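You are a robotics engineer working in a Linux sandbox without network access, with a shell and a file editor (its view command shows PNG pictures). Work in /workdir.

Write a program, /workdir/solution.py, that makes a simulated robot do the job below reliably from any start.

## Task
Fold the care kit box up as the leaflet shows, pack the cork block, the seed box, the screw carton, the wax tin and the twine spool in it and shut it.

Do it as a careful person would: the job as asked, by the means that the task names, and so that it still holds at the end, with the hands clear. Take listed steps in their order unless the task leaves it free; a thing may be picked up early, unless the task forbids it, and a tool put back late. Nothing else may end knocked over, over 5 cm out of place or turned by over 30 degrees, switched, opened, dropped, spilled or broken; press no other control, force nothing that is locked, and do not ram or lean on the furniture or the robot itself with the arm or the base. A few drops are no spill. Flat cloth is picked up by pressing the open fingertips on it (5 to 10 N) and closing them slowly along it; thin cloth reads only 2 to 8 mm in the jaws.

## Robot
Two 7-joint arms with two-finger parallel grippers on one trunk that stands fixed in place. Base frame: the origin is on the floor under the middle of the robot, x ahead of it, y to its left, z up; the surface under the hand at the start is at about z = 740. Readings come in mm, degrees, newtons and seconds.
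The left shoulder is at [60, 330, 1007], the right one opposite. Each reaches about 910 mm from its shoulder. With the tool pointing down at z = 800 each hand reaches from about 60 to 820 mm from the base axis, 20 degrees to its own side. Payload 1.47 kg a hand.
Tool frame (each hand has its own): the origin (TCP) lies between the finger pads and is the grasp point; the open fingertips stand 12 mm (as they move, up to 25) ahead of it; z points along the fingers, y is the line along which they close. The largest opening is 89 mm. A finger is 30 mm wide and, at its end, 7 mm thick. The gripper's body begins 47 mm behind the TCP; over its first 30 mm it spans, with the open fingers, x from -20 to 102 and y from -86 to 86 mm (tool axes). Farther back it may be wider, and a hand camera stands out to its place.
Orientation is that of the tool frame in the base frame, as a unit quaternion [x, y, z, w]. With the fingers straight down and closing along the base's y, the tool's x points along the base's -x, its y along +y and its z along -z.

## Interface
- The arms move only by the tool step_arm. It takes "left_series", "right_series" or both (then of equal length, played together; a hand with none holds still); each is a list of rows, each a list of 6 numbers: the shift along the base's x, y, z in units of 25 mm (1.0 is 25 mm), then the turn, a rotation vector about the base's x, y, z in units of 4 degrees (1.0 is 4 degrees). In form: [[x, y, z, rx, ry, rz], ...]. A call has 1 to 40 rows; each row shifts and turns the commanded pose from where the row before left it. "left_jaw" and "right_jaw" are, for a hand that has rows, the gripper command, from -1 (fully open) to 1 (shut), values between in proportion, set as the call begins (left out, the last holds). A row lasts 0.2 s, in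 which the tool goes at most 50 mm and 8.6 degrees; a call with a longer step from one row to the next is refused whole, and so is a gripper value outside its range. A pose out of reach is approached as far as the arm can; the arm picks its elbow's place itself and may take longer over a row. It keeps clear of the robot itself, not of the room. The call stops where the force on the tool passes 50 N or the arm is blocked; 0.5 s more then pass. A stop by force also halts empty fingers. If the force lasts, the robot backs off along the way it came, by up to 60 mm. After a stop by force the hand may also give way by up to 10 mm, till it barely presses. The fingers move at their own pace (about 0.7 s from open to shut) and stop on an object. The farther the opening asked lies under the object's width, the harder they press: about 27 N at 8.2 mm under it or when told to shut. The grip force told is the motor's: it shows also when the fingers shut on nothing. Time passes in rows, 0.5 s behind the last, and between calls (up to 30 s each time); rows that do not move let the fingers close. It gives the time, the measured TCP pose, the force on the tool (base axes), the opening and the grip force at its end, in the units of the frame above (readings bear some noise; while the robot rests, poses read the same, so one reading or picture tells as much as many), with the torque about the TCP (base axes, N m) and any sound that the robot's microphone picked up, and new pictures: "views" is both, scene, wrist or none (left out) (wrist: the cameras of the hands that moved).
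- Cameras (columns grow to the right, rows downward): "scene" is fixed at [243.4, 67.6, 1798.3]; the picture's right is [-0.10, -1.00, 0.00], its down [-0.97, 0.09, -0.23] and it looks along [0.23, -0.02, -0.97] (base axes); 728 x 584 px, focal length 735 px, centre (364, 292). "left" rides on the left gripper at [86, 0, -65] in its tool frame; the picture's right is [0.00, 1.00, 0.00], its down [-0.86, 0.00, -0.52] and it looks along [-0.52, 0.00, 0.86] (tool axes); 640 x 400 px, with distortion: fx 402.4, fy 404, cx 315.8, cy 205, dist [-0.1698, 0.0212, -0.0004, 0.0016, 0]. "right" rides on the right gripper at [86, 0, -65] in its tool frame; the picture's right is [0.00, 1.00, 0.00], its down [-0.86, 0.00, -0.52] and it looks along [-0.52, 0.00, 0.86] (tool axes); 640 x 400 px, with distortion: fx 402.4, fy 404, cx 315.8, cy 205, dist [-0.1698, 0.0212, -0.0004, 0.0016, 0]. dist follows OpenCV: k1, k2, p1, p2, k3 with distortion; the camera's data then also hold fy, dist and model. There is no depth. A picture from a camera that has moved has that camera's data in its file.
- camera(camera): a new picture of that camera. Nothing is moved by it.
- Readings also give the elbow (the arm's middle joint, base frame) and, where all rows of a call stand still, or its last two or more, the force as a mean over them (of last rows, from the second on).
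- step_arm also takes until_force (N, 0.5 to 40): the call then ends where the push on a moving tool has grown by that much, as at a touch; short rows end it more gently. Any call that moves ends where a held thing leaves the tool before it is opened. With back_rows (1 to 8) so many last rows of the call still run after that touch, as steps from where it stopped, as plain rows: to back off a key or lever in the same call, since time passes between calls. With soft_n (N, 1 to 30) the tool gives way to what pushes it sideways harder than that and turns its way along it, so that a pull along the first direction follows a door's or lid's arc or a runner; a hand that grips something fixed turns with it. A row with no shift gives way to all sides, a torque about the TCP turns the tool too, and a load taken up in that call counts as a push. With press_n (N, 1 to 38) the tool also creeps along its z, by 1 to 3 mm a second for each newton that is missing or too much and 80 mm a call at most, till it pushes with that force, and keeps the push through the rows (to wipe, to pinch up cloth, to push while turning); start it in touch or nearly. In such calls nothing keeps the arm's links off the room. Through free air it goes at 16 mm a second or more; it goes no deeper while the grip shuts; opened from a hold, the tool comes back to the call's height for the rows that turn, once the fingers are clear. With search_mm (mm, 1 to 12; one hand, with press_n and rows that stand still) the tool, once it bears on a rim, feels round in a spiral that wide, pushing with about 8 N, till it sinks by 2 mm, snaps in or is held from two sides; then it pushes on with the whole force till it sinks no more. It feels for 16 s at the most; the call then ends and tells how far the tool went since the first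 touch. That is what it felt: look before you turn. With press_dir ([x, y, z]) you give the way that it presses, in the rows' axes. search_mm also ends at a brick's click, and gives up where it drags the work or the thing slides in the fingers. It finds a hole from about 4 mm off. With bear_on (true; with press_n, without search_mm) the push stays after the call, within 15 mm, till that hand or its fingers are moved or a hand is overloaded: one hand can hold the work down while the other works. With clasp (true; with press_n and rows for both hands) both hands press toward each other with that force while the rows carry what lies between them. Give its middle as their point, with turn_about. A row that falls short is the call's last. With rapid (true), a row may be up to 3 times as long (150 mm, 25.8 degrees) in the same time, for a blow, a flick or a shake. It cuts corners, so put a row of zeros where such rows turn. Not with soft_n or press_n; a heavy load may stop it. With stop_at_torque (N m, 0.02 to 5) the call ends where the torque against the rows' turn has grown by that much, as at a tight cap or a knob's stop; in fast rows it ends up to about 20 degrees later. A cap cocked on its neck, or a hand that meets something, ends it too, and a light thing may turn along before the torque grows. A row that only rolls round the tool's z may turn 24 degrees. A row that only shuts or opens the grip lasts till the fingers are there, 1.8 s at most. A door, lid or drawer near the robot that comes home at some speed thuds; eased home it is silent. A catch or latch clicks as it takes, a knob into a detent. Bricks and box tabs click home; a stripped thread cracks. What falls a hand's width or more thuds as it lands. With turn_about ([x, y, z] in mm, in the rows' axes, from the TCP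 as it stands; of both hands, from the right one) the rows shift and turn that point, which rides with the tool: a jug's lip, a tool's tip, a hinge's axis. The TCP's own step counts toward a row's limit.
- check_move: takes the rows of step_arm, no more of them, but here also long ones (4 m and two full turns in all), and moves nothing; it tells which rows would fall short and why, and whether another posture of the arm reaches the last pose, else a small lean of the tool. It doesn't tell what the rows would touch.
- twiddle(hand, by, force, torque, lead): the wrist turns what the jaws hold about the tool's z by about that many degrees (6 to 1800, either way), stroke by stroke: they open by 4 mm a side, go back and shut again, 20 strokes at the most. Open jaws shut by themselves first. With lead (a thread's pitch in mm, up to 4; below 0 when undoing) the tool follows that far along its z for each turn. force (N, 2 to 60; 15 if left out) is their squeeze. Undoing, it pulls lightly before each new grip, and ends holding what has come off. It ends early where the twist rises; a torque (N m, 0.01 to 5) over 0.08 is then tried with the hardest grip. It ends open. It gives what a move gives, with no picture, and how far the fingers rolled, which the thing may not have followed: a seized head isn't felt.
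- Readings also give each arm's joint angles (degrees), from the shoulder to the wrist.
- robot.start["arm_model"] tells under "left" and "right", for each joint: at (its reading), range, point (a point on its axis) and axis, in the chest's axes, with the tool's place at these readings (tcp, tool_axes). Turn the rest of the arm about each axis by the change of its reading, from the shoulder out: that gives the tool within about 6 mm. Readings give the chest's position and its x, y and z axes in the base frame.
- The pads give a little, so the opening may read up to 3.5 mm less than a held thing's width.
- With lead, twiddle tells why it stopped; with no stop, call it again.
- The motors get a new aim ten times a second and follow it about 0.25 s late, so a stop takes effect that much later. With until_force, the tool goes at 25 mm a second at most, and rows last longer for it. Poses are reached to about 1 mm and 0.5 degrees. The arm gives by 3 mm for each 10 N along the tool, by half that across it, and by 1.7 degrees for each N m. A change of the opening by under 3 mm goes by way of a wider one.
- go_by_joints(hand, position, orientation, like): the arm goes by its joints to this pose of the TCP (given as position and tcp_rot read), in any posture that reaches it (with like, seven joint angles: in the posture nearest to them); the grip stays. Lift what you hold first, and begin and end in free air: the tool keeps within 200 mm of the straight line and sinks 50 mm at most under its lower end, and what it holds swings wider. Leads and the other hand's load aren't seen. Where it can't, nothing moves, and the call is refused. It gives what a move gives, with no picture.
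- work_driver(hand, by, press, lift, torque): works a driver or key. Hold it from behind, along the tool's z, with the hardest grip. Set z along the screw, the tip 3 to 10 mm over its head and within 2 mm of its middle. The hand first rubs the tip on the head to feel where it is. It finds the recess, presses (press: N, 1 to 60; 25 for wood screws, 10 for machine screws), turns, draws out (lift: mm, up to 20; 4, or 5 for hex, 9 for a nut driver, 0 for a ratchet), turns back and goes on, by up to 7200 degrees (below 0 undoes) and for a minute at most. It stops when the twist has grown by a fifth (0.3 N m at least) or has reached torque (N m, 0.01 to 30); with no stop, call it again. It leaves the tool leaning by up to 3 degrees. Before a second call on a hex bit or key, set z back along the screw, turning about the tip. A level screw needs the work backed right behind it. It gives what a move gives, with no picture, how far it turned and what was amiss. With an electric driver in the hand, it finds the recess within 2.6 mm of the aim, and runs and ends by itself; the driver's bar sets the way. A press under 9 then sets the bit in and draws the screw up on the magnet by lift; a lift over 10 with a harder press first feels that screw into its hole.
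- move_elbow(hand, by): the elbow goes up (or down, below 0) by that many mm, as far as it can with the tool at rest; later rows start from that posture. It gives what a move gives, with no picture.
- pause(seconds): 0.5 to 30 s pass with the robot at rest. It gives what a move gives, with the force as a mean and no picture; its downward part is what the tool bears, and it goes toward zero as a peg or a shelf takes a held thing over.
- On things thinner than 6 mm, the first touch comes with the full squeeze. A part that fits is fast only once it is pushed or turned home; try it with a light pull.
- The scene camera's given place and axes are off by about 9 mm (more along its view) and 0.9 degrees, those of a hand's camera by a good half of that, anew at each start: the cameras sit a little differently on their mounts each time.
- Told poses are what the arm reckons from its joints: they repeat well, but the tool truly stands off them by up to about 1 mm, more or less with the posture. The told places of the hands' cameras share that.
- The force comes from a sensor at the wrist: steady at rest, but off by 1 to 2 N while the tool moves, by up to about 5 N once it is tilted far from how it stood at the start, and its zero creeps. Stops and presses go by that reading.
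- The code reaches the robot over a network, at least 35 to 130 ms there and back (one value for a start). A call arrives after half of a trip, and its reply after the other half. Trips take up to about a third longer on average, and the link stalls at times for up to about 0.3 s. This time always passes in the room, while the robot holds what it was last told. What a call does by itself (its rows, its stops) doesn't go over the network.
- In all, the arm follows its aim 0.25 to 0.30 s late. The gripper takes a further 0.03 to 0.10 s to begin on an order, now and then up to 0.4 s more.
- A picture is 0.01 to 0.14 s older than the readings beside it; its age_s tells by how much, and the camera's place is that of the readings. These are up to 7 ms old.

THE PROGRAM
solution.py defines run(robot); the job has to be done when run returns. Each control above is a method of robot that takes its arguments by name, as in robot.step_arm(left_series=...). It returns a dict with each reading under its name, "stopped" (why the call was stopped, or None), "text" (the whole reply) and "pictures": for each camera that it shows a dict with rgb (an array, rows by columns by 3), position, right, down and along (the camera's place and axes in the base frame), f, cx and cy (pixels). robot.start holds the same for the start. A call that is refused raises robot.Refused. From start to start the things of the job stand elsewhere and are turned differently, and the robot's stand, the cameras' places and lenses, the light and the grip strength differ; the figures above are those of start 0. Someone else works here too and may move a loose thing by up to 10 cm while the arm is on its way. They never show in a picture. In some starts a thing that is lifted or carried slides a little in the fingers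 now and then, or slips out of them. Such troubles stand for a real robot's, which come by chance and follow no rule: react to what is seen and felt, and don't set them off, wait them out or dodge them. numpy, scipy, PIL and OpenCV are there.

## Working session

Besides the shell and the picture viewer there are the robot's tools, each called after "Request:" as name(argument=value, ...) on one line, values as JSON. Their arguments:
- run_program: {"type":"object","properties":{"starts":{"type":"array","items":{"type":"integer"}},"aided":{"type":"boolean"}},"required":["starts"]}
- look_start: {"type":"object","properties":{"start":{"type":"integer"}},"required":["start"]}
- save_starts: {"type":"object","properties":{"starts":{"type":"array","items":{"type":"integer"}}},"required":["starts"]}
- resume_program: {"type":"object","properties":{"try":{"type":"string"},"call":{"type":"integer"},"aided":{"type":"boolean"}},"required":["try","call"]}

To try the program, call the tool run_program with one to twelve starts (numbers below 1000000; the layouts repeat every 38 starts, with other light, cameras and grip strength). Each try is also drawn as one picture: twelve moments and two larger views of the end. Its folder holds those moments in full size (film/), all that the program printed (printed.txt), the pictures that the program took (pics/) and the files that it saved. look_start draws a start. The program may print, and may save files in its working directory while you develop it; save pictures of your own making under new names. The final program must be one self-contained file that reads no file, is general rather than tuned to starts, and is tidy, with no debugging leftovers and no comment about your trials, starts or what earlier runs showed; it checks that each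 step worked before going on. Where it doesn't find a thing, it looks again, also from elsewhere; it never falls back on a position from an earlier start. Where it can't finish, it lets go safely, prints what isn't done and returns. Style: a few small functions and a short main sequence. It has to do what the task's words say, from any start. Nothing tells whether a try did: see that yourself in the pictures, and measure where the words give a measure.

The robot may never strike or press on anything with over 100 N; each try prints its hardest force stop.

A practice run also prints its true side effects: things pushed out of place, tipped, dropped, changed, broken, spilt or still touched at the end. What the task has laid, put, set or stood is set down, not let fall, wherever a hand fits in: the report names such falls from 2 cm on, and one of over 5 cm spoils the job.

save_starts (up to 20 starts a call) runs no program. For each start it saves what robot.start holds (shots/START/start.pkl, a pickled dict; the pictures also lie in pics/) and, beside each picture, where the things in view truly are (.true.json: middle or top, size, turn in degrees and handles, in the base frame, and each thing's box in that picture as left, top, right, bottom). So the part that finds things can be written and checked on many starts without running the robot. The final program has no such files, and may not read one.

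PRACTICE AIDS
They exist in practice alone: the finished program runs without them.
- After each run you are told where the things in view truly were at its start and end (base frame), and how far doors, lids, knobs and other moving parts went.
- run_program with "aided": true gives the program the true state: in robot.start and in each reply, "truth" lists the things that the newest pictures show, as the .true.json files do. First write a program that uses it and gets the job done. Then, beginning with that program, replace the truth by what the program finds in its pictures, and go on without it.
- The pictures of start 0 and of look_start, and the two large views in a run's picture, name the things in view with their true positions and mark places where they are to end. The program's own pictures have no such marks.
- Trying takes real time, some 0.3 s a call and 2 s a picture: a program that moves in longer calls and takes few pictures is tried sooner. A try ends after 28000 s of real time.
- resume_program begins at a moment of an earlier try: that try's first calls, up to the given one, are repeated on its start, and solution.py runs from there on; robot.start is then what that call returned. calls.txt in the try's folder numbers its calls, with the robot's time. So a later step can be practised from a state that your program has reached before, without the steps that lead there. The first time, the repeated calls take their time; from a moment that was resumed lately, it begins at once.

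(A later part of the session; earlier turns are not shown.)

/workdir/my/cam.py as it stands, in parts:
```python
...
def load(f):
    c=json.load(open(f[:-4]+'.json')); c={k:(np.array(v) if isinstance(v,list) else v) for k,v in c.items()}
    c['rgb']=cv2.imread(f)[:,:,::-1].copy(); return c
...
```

View /tmp/a.png

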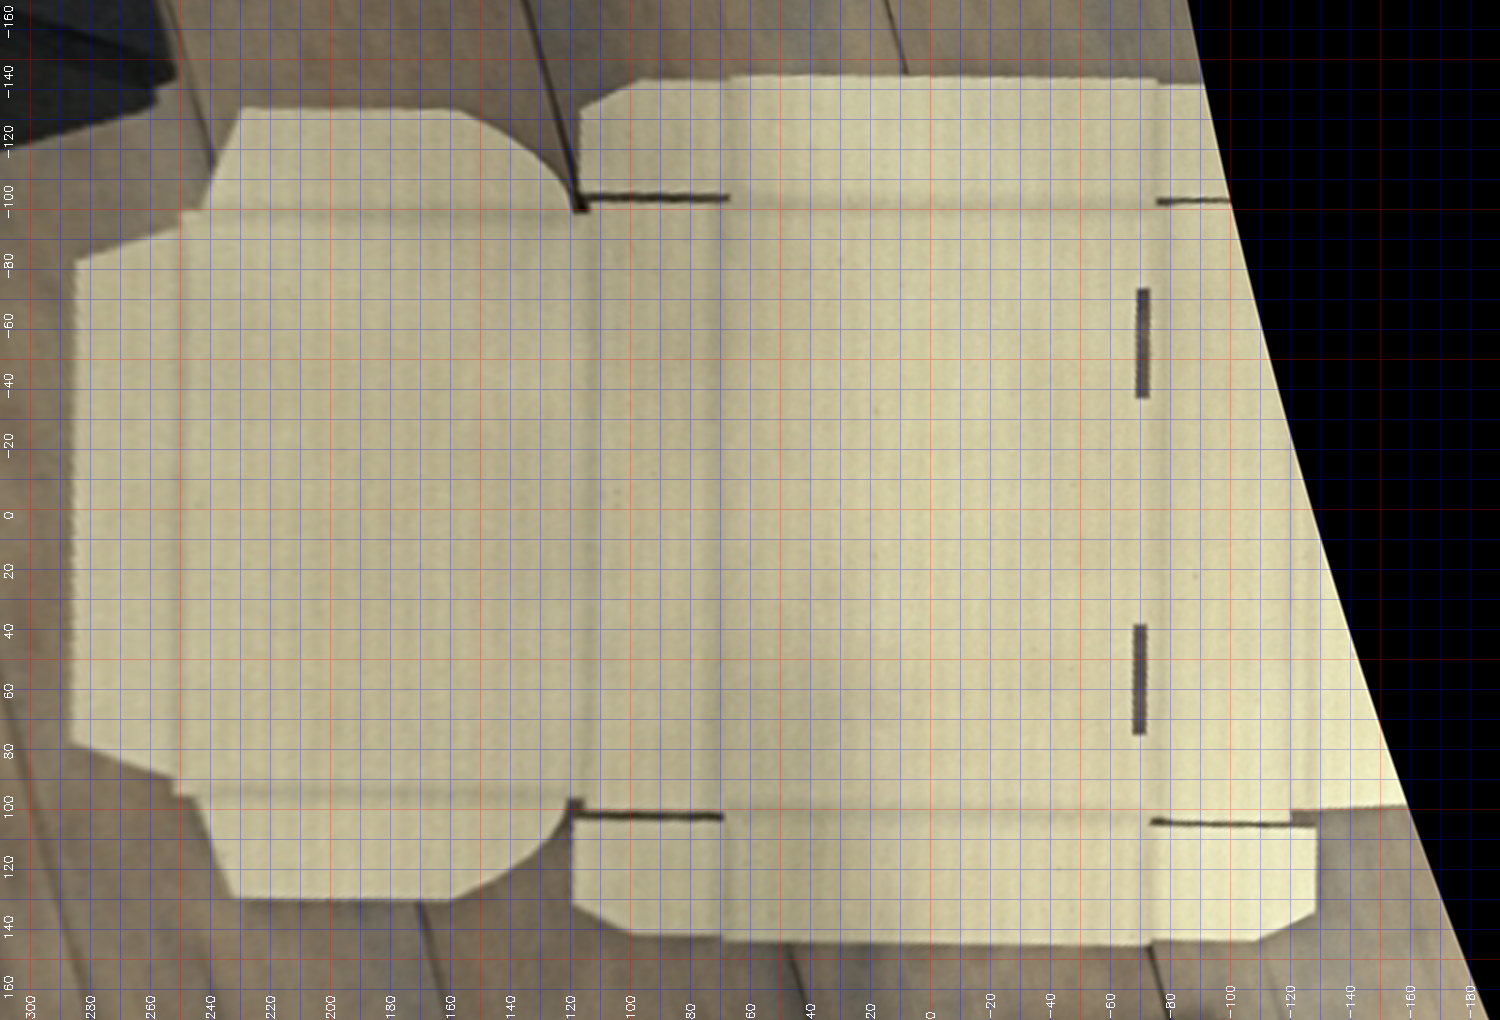

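```bash
cd /workdir; cat my/sheet.py; cat my/maps.py; python3 - <<'E'
import cv2,numpy as np
rows=[]
for n in (0,7,16):
    ims=[cv2.imread(f'shots/{n}/pics/000_{c}.png') for c in ('scene','left','right')]
    ims=[cv2.resize(i,(int(i.shape[1]*400/i.shape[0]),400)) for i in ims]
    rows.append(np.hstack(ims))
cv2.imwrite('/tmp/a.png',np.vstack(rows))
E
cat shots/0/pics/000_scene.true.json | head -c 3500
```

```text
import sys,cv2,numpy as np
def sheet(files,out,cols=3,scale=1.0,labels=None):
    ims=[cv2.imread(f) if isinstance(f,str) else f for f in files]
    ims=[cv2.resize(i,None,fx=scale,fy=scale,interpolation=cv2.INTER_AREA if scale<1 else cv2.INTER_CUBIC) for i in ims]
    h=max(i.shape[0] for i in ims);w=max(i.shape[1] for i in ims)
    rows=(len(ims)+cols-1)//cols
    S=np.zeros((rows*h,cols*w,3),np.uint8)
    for k,i in enumerate(ims):
        S[k//cols*h:k//cols*h+i.shape[0],k%cols*w:k%cols*w+i.shape[1]]=i
        l=labels[k] if labels else (files[k][-28:] if isinstance(files[k],str) else str(k))
        cv2.putText(S,l,(k%cols*w+4,k//cols*h+14),0,0.45,(0,255,255),1)
    cv2.imwrite(out,S)
if __name__=='__main__':
    sheet(sys.argv[4:],sys.argv[1],int(sys.argv[2]),float(sys.argv[3]))
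import sys;sys.path.insert(0,'my')
from cam import *
from sheet import sheet
ims=[]
for i in range(28):
    xr,yr=[250,1000],[-650,450];s=.42
    acc=None
    for cn in ('scene','left','right'):
        c=load(f'shots/{i}/pics/000_{cn}.png')
        if cn!='scene':
            c['rgb'][285:]=0
        im=ortho(c,[0,0],0,xr,yr,740,s)
        if acc is None: acc=im
        else:
            m=cv2.erode((im.sum(2)>0).astype(np.uint8),np.ones((3,3)))>0;acc[m]=im[m]
    acc=np.ascontiguousarray(acc[:,:,::-1])
    for x in range(300,1000,100): cv2.line(acc,(0,int((xr[1]-x)*s)),(acc.shape[1],int((xr[1]-x)*s)),(0,0,255) if x==400 else (120,120,120),1)
    for y in range(-600,450,100): cv2.line(acc,(int((yr[1]-y)*s),0),(int((yr[1]-y)*s),acc.shape[0]),(0,0,255) if y==0 else (120,120,120),1)
    ims.append(acc)
sheet(ims,'my/a.png',4,1)
{"time_s": 0.0, "things": [{"name": "care kit box", "centre": [555.0, -219.0, 741.0], "size": [203.0, 148.0, 3.0], "yaw": -88.0, "tilt": 0, "foot_top_z": [740.0, 743.0], "box": [459, 196, 592, 305]}, {"name": "cork block", "centre": [543.0, 144.0, 763.0], "size": [60.0, 34.0, 22.0], "yaw": -122.0, "tilt": 0, "foot_top_z": [752.0, 774.0], "box": [268, 252, 315, 292]}, {"name": "care kit box inside", "top": [557.0, -219.0, 743.0], "size": [176.0, 111.0], "yaw": -88.0}, {"name": "seed box", "centre": [644.0, 132.0, 762.0], "size": [58.0, 36.0, 20.0], "yaw": -121.0, "tilt": 0, "foot_top_z": [752.0, 772.0], "box": [273, 186, 319, 227]}, {"name": "screw carton", "centre": [587.0, 54.0, 765.0], "size": [50.0, 32.0, 26.0], "yaw": -130.0, "tilt": 0, "foot_top_z": [752.0, 778.0], "box": [330, 218, 371, 258]}, {"name": "wax tin", "centre": [496.0, 235.0, 763.0], "size": [46.0, 46.0, 22.0], "yaw": -125.0, "tilt": 0, "foot_top_z": [752.0, 774.0]}, {"name": "twine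 spool", "centre": [441.0, 156.0, 767.0], "size": [38.0, 38.0, 30.0], "yaw": -125.0, "tilt": 0, "foot_top_z": [752.0, 782.0], "box": [272, 325, 301, 355]}, {"name": "care kit box wall top", "centre": [435.0, -224.0, 741.0], "moves": "turns", "axis": [-0.04, 1.0, 0.0], "pivot": [438.0, -224.0, 741.0], "now": -0.0, "shut_open": [90.0, 0.0], "box": [481, 318, 615, 338]}, {"name": "care kit box inner wall", "centre": [410.0, -225.0, 741.0], "handles": [[397.0, -226.0, 741.0]], "moves": "turns", "axis": [-0.04, 1.0, 0.0], "pivot": [432.0, -224.0, 741.0], "now": 0.0, "shut_open": [90.0, 0.0], "box": [482, 322, 618, 366]}, {"name": "care kit box front wall", "centre": [460.0, -223.0, 741.0], "moves": "turns", "axis": [-0.04, 1.0, 0.0], "pivot": [481.0, -222.0, 741.0], "now": -0.0, "shut_open": [90.0, 0.0], "box": [474, 295, 617, 335]}, {"name": "care kit box left front ear", "centre": [453.0, -100.0, 741.0], "handles": [[432.0, -110.0, 741.0]], "moves": "turns", "axis": [-0.04, 1.0, 0.0], "pivot": [480.0, -98.0, 741.0], "now": -0.0, "shut_open": [90.0, 0.0], "box": [447, 303, 478, 343]}, {"name": "care kit box left side", "centre": [550.0, -96.0, 741.0], "moves": "turns", "axis": [1.0, 0.04, 0.0], "pivot": [551.0, -118.0, 741.0], "now": 0.0, "shut_open": [90.0, 0.0], "box": [432, 213, 474, 307]}, {"name": "care kit box right front ear", "centre": [463.0, -346.0, 741.0], "handles": [[442.0, -343.0, 741.0]], "moves": "turns", "axis": [-0.04, 1.0, 0.0], "pivot": [490.0, -346.0, 741.0], "now": -0.0, "shut_open": [90.0, 0.0], "box": [614, 297, 642, 324]}, {"name": "goods board", "centre": [541.0, 145.0, 746.0], "size": [190.0, 280.0, 12.0], "yaw": -125.0, "tilt": 0, "foot_top_z": [740.0, 752.0], "box": [203, 170, 395, 390]}, {"name": "care kit box right side", "centre": [560.0, -342.0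, 741.0], "moves": "turns", "axis": [-1.0, -0.04, 0.0], "pivot": [560.0, -320.0, 741.0], "now": 0.0, "shut_open": [90.0, 0.0]}, {"name": "care kit box back wall", "centre": [651.0, -215.0, 741.0], "moves": "turns", "axis": [0.04, -1.0, 0.0], "pivot": [629.0, -216.0, 741.0], "now": -0.0, "shut_open": [90.0, 0.0], "box": [455, 169, 591, 211]}]}
```

View /tmp/a.png

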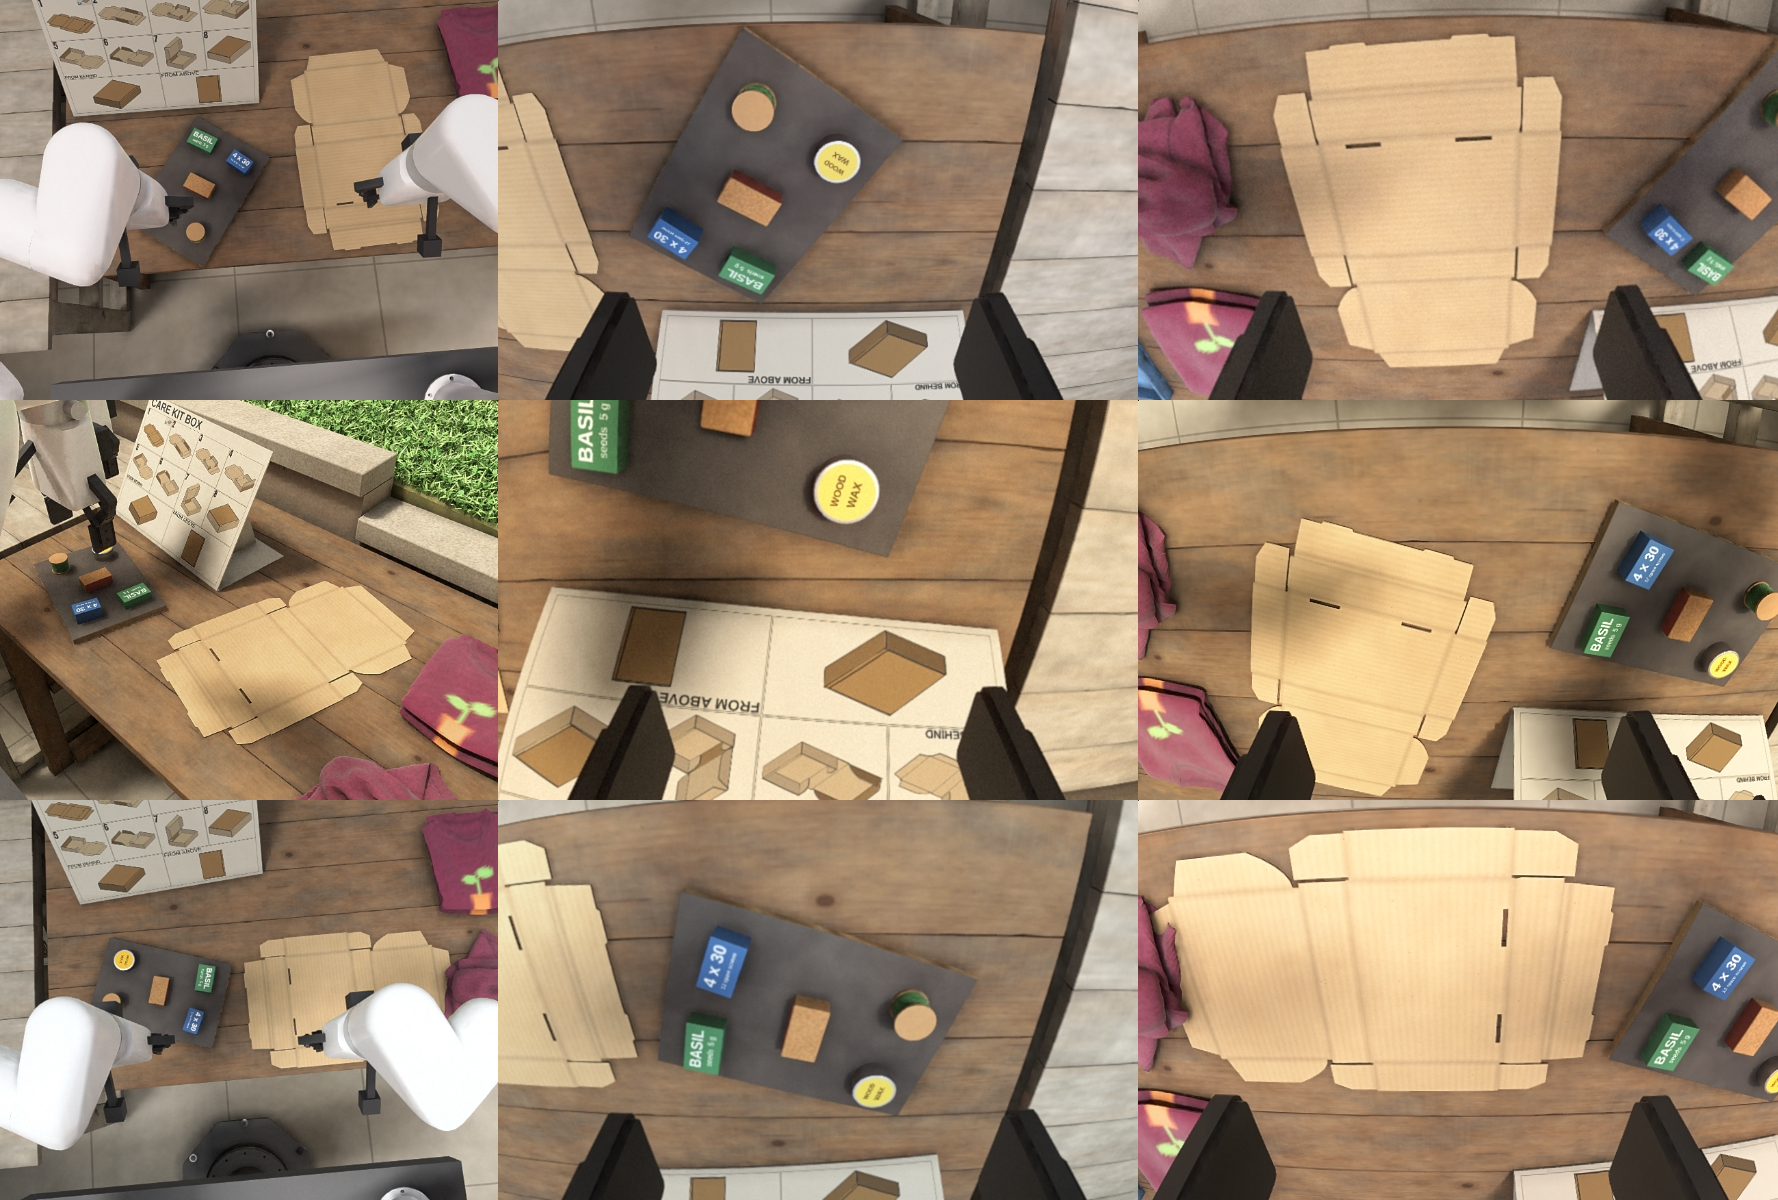

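```bash
cd /workdir; python3 my/maps.py; python3 - <<'E'
import json,numpy as np
for n in range(28):
    T={}
    for c in ('scene','left','right'):
        for t in json.load(open(f'shots/{n}/pics/000_{c}.true.json'))['things']: T[t['name']]=t
    b=T.get('care kit box');g=T.get('goods board')
    print(n,b['centre'][:2],b['yaw']+90,'board',g and g['centre'][:2],g and g['yaw'],[ (k,v['centre'][:2] if 'centre' in v else None) for k,v in T.items() if not k.startswith('care') and k not in('goods board','cork block','seed box','screw carton','wax tin','twine spool')])
E
```

```text
0 [555.0, -219.0] 2.0 board [541.0, 145.0] -125.0 []
1 [579.0, -211.0] 7.0 board [548.0, 213.0] 13.0 []
2 [544.0, -78.0] -25.0 board [541.0, 225.0] 55.0 []
3 [530.0, -230.0] 0.0 board [558.0, 105.0] 176.0 []
4 [501.0, -241.0] 5.0 board [540.0, 222.0] -93.0 []
5 [447.0, -149.0] -13.0 board [491.0, 182.0] 32.0 []
6 [490.0, -221.0] 7.0 board [533.0, 111.0] -175.0 []
7 [592.0, -252.0] -17.0 board [515.0, 143.0] 164.0 []
8 [580.0, -281.0] -1.0 board [577.0, 126.0] 16.0 []
9 [617.0, -219.0] -20.0 board [608.0, 144.0] -101.0 []
10 [533.0, -159.0] 14.0 board None None []
11 [580.0, -138.0] -41.0 board [523.0, 200.0] -164.0 []
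12 [464.0, -236.0] -16.0 board [522.0, 88.0] -4.0 []
13 [586.0, -117.0] 25.0 board [585.0, 237.0] 162.0 []
14 [590.0, -160.0] -10.0 board [503.0, 154.0] 98.0 []
15 [590.0, -150.0] -23.0 board None None []
16 [529.0, -213.0] -90.0 board [574.0, 142.0] 162.0 []
17 [418.0, -76.0] -33.0 board [460.0, 308.0] -159.0 []
18 [448.0, -209.0] 10.0 board [513.0, 109.0] 15.0 []
19 [566.0, -283.0] 13.0 board [604.0, 77.0] 94.0 []
20 [581.0, -106.0] -6.0 board [495.0, 252.0] 119.0 []
21 [555.0, -201.0] -16.0 board [546.0, 152.0] 24.0 []
22 [556.0, -148.0] -20.0 board [559.0, 198.0] 162.0 []
23 [570.0, -20.0] -20.0 board [553.0, 327.0] 0.0 []
24 [581.0, -248.0] 12.0 board [561.0, 88.0] 6.0 []
25 [622.0, -258.0] -8.0 board None None []
26 [569.0, -243.0] -6.0 board [560.0, 118.0] 175.0 []
27 [566.0, -110.0] -23.0 board None None []
```

View /workdir/my/a.png

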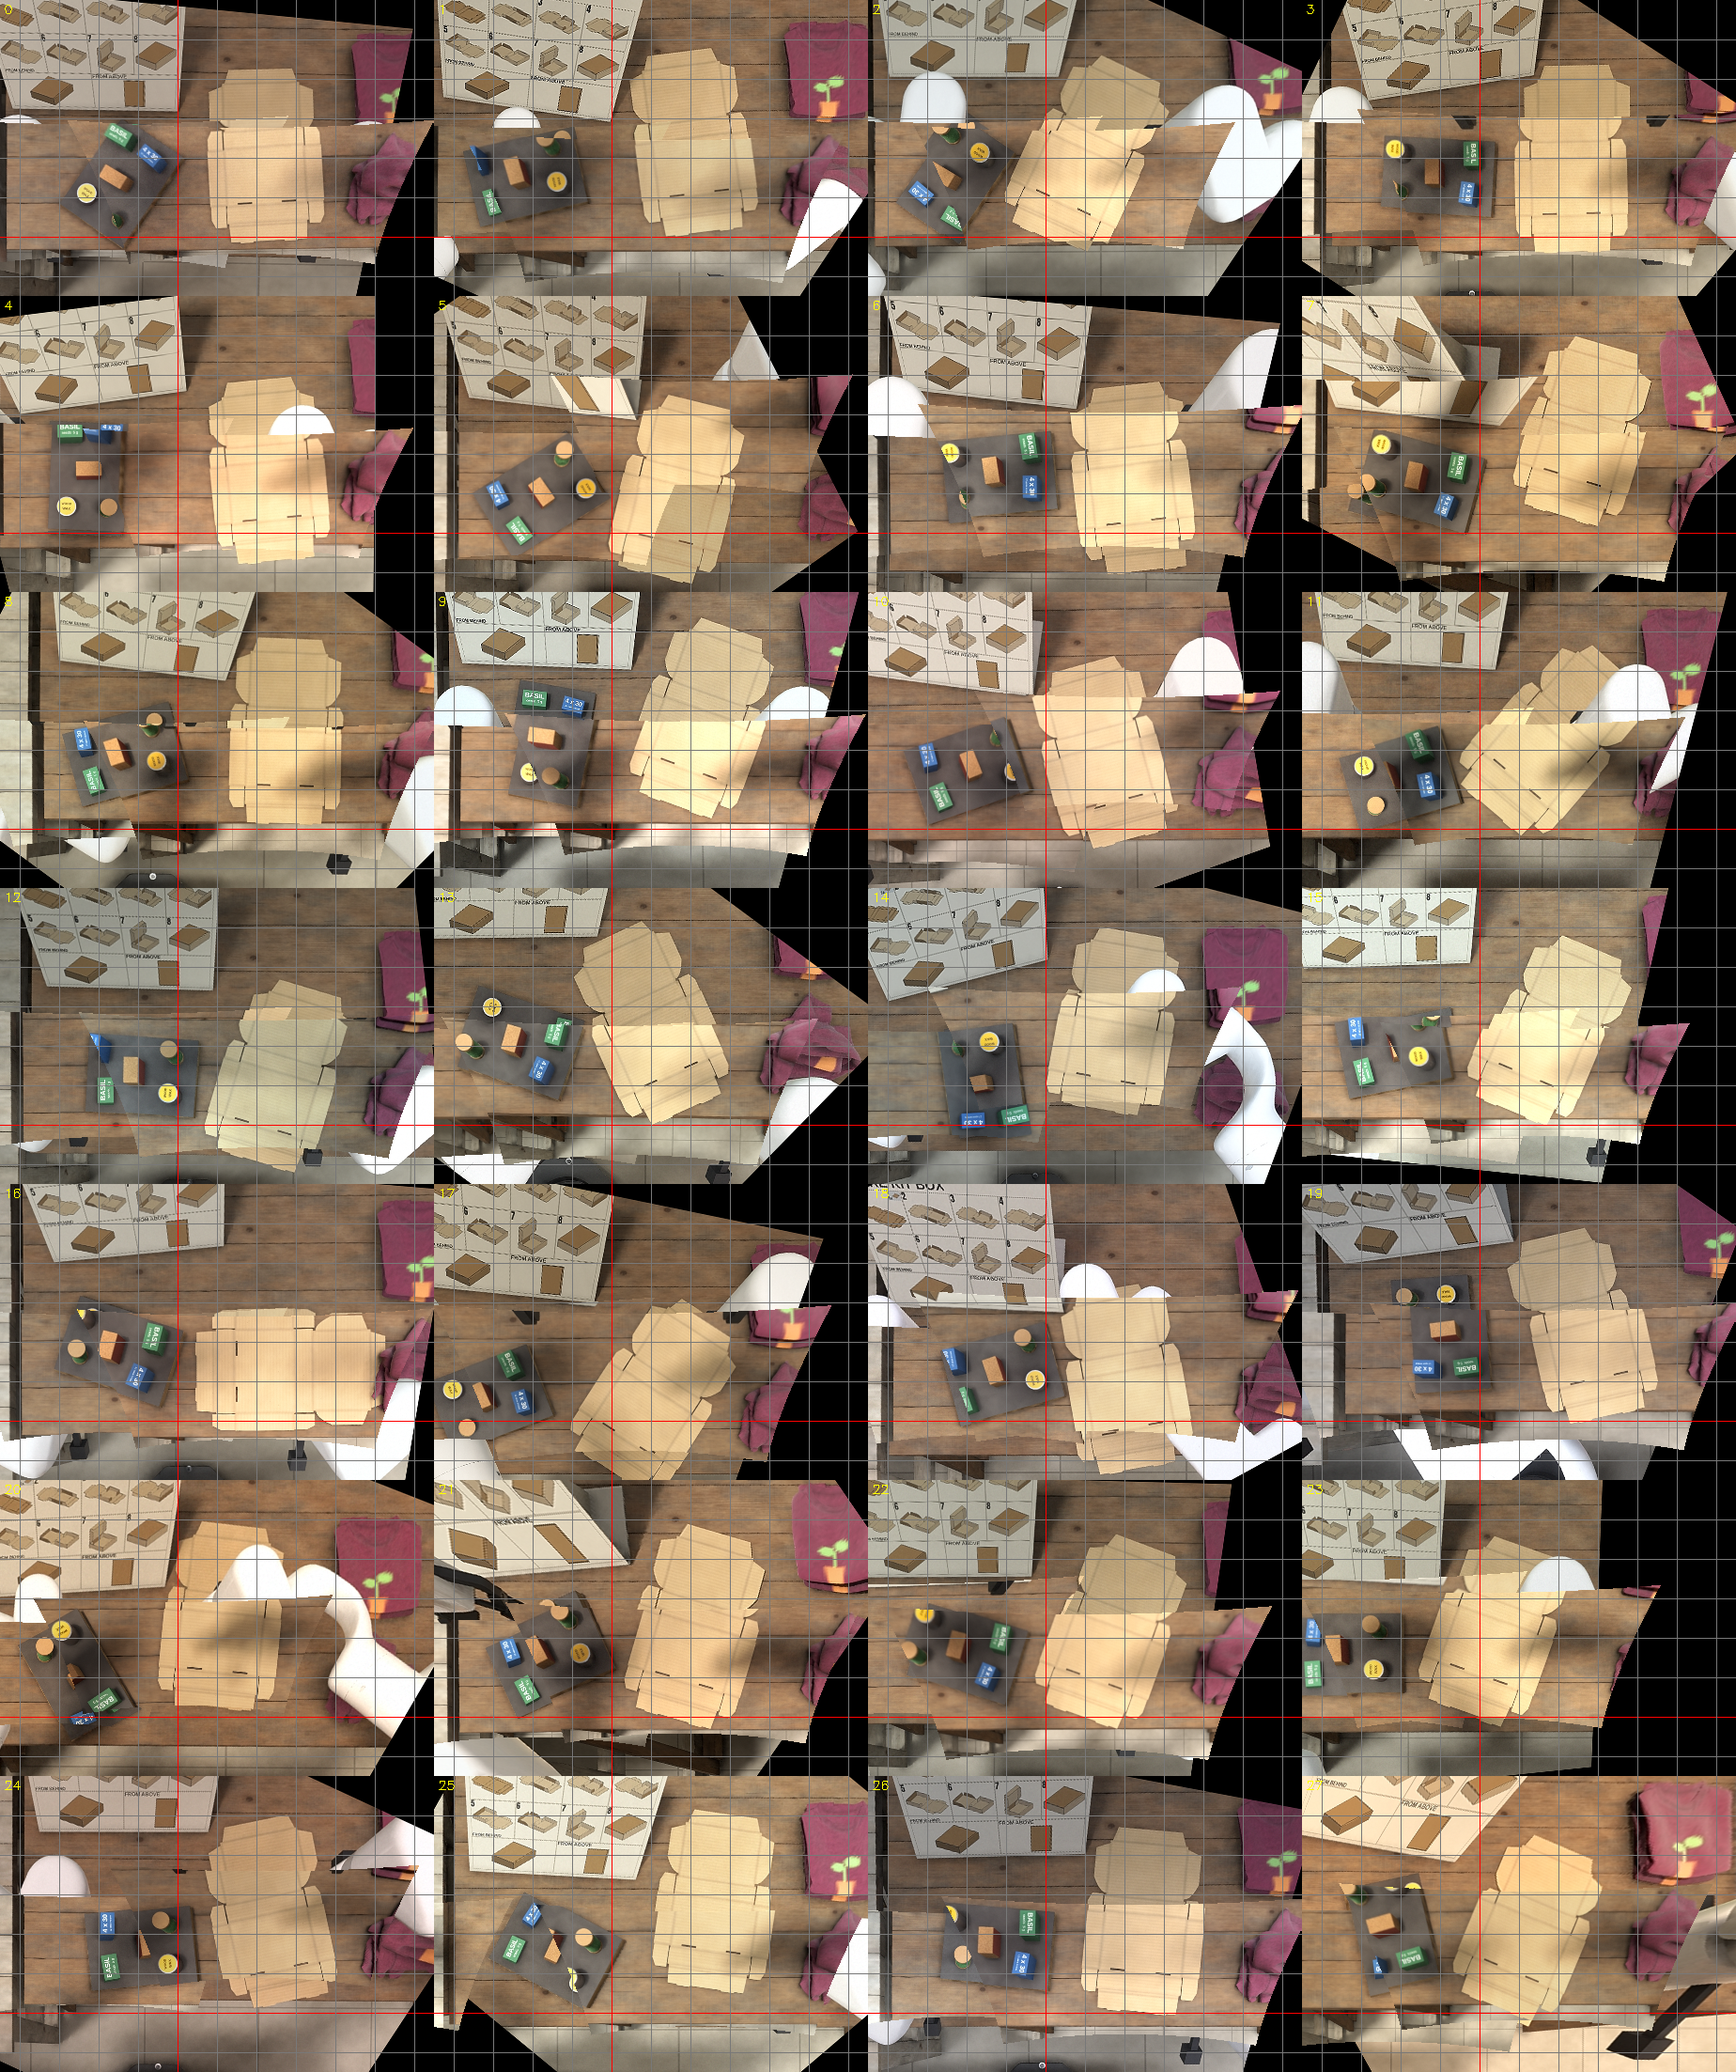

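```bash
mkdir -p /workdir/src; cd /workdir; cat > src/a_rig.py <<'E'
"""Fold the care kit box, pack the five goods in it and shut it.

Lengths are in mm, angles in degrees. In the box's frame u runs from the middle
of its base toward the lid, v to the left and w up from the table.
"""
import cv2
import numpy as np
from scipy.optimize import least_squares
from scipy.spatial.transform import Rotation

TABLE = 740.0
CARD = 2.7
TIP = 24.5            # shut fingertips, ahead of the TCP
HALF_FINGER = 15.0
WRIST = 240.0         # wrist, behind the TCP
REACH = 700.0         # wrist, from the shoulder
UP = np.array([0.0, 0.0, 1.0])
SIDE = {"left": 1, "right": -1}
OTHER = {"left": "right", "right": "left"}
SHOULDER = {"left": np.array([60.0, 330.0, 1007.0]), "right": np.array([60.0, -330.0, 1007.0])}


class Trouble(Exception):
    """A step of the job could not be done."""


# ---------------------------------------------------------------- geometry

def unit(vector):
    return np.asarray(vector, float) / np.linalg.norm(vector)


def turn(axis, angle):
    return Rotation.from_rotvec(unit(axis) * np.radians(angle)).as_matrix()


def heading(angle):
    return turn(UP, angle)[:, 0]


def wrap(angle, period=360):
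    return (angle + period / 2) % period - period / 2


def down(azimuth):
    """Tool axes with the fingers straight down and the camera toward this azimuth."""
    return turn(UP, azimuth) @ np.diag([1.0, -1.0, -1.0])


def outward(hand):
    return down(90 * SIDE[hand])


class Frame:
    """A place and a heading on the table."""

    def __init__(self, x, y, yaw=0.0):
        self.x, self.y, self.yaw = x, y, yaw
        self.origin = np.array([x, y, TABLE])
        self.axes = turn(UP, yaw)

    def point(self, local):
        return self.origin + np.asarray(local, float) @ self.axes.T

    def local(self, point):
        return (np.asarray(point, float) - self.origin) @ self.axes

    def pose(self, local, tool):
        return self.point(local), self.axes @ tool


ROOM = Frame(0.0, 0.0)


def within_reach(hand, position, tool):
    """Lean the tool about its fingertips as little as the arm's reach needs."""
    tips = position + TIP * tool[:, 2]
    axis = np.cross(UP, SHOULDER[hand] - position)
    for lean in range(26):
        leaned = turn(axis, lean) @ tool
        if np.linalg.norm(tips - (TIP + WRIST) * leaned[:, 2] - SHOULDER[hand]) <= REACH:
            break
    return tips - TIP * leaned[:, 2], leaned


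def row(shift, spin=(0, 0, 0)):
    return [*(np.asarray(shift, float) / 25), *(np.asarray(spin, float) / 4)]


STILL = row((0, 0, 0))


# ---------------------------------------------------------------- the robot

class Rig:
    """The robot, its latest readings and what is known of its cameras' mounts."""

    def __init__(self, robot):
        self.robot = robot
        self.now = robot.start
        self.mount = {hand: np.zeros(6) for hand in SIDE}

    def call(self, control, **arguments):
        self.now = getattr(self.robot, control)(**arguments)
        return self.now

    def pose(self, hand):
        tool = Rotation.from_quat(self.now[hand + "_tcp_rot"]).as_matrix()
        return np.array(self.now[hand + "_position"], float), tool

    def force(self, hand):
        return np.array(self.now[hand + "_contact_force"], float)

    def gap(self, hand):
        return self.now[hand + "_finger_gap"]

    def picture(self, hand):
        return View(self.robot.camera(camera=hand)["pictures"][hand], hand, self.mount[hand])

    def rows(self, paths, mm, degrees):
        """Rows that take each hand through its poses, the hands keeping in step."""
        at = {hand: self.pose(hand) for hand in paths}
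        rows = {hand: [] for hand in paths}
        for k in range(max(map(len, paths.values()))):
            legs = {}
            for hand, path in paths.items():
                goal = within_reach(hand, *path[min(k, len(path) - 1)])
                spin = Rotation.from_matrix(goal[1] @ at[hand][1].T).as_rotvec()
                legs[hand] = goal[0] - at[hand][0], np.degrees(spin)
                at[hand] = goal
            count = int(max(max(np.linalg.norm(shift) / mm, np.linalg.norm(spin) / degrees)
                            for shift, spin in legs.values())) + 1
            for hand, (shift, spin) in legs.items():
                rows[hand] += [row(shift / count, spin / count)] * count
        return rows

    def play(self, rows, gap=None, **options):
        """Play the rows; tell why they were stopped, if they were."""
        for first in range(0, len(next(iter(rows.values()))), 40):
            arguments = {hand + "_series": series[first:first + 40] for hand, series in rows.items()}
            if gap is not None and first == 0:
                arguments.update({hand + "_jaw": float(np.clip(1 - gap / 44.5, -1, 1)) for hand in rows})
            if self.call("step_arm", **arguments, **options)["stopped"]:
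                return self.now["stopped"]
        return None

    def move(self, paths, mm=40, degrees=8, gap=None, rest=0, **options):
        rows = self.rows(paths, mm, degrees)
        return self.play({hand: series + [STILL] * rest for hand, series in rows.items()}, gap, **options)
E
cat > src/b_view.py <<'E'


# ---------------------------------------------------------------- pictures

class View:
    """A picture and its camera; mount corrects the camera's place, in its own axes."""

    def __init__(self, picture, hand, mount):
        self.picture, self.hand = picture, hand
        self.rgb = np.asarray(picture["rgb"], np.float32)
        self.place(mount)

    def place(self, mount):
        told = np.column_stack([self.picture[axis] for axis in ("right", "down", "along")])
        self.position = self.picture["position"] + told @ mount[:3]
        self.axes = told @ Rotation.from_rotvec(np.radians(mount[3:])).as_matrix()
E
cat > /tmp/main.py <<'E'

SURVEY = {"right": [(400, -200, 300, 180), (480, -120, 220, 90), (560, -200, 260, 0), (500, -260, 150, -90)],
          "left": [(400, 150, 300, -180), (400, -80, 260, -180), (450, -150, 180, -90), (520, -60, 220, 0), (500, -40, 140, 90)]}
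def run(robot):
    import time
    t0=time.time()
    rig=Rig(robot)
    P=lambda x,y,w,a:ROOM.pose((x,y,w),down(a))
    rig.move({'left':[P(400,280,300,180)],'right':[P(*SURVEY['right'][0])]},gap=89)
    for hand in ('right','left'):
        for s in SURVEY[hand]:
            rig.move({hand:[P(*s)]});rig.picture(hand)
            if np.linalg.norm(rig.pose(hand)[0]-P(*s)[0])>2: print('short',hand,s,rig.pose(hand)[0],rig.now['text'][-300:])
        if hand=='right': rig.move({hand:[P(400,-430,250,-90)]})
    print(round(t0%10000),round(time.time()-t0),rig.now['t'],rig.now['left_joint angles'],rig.now['right_joint angles'])
E
cat src/a_rig.py src/b_view.py /tmp/main.py > solution.py
```

```text
(no output)
```

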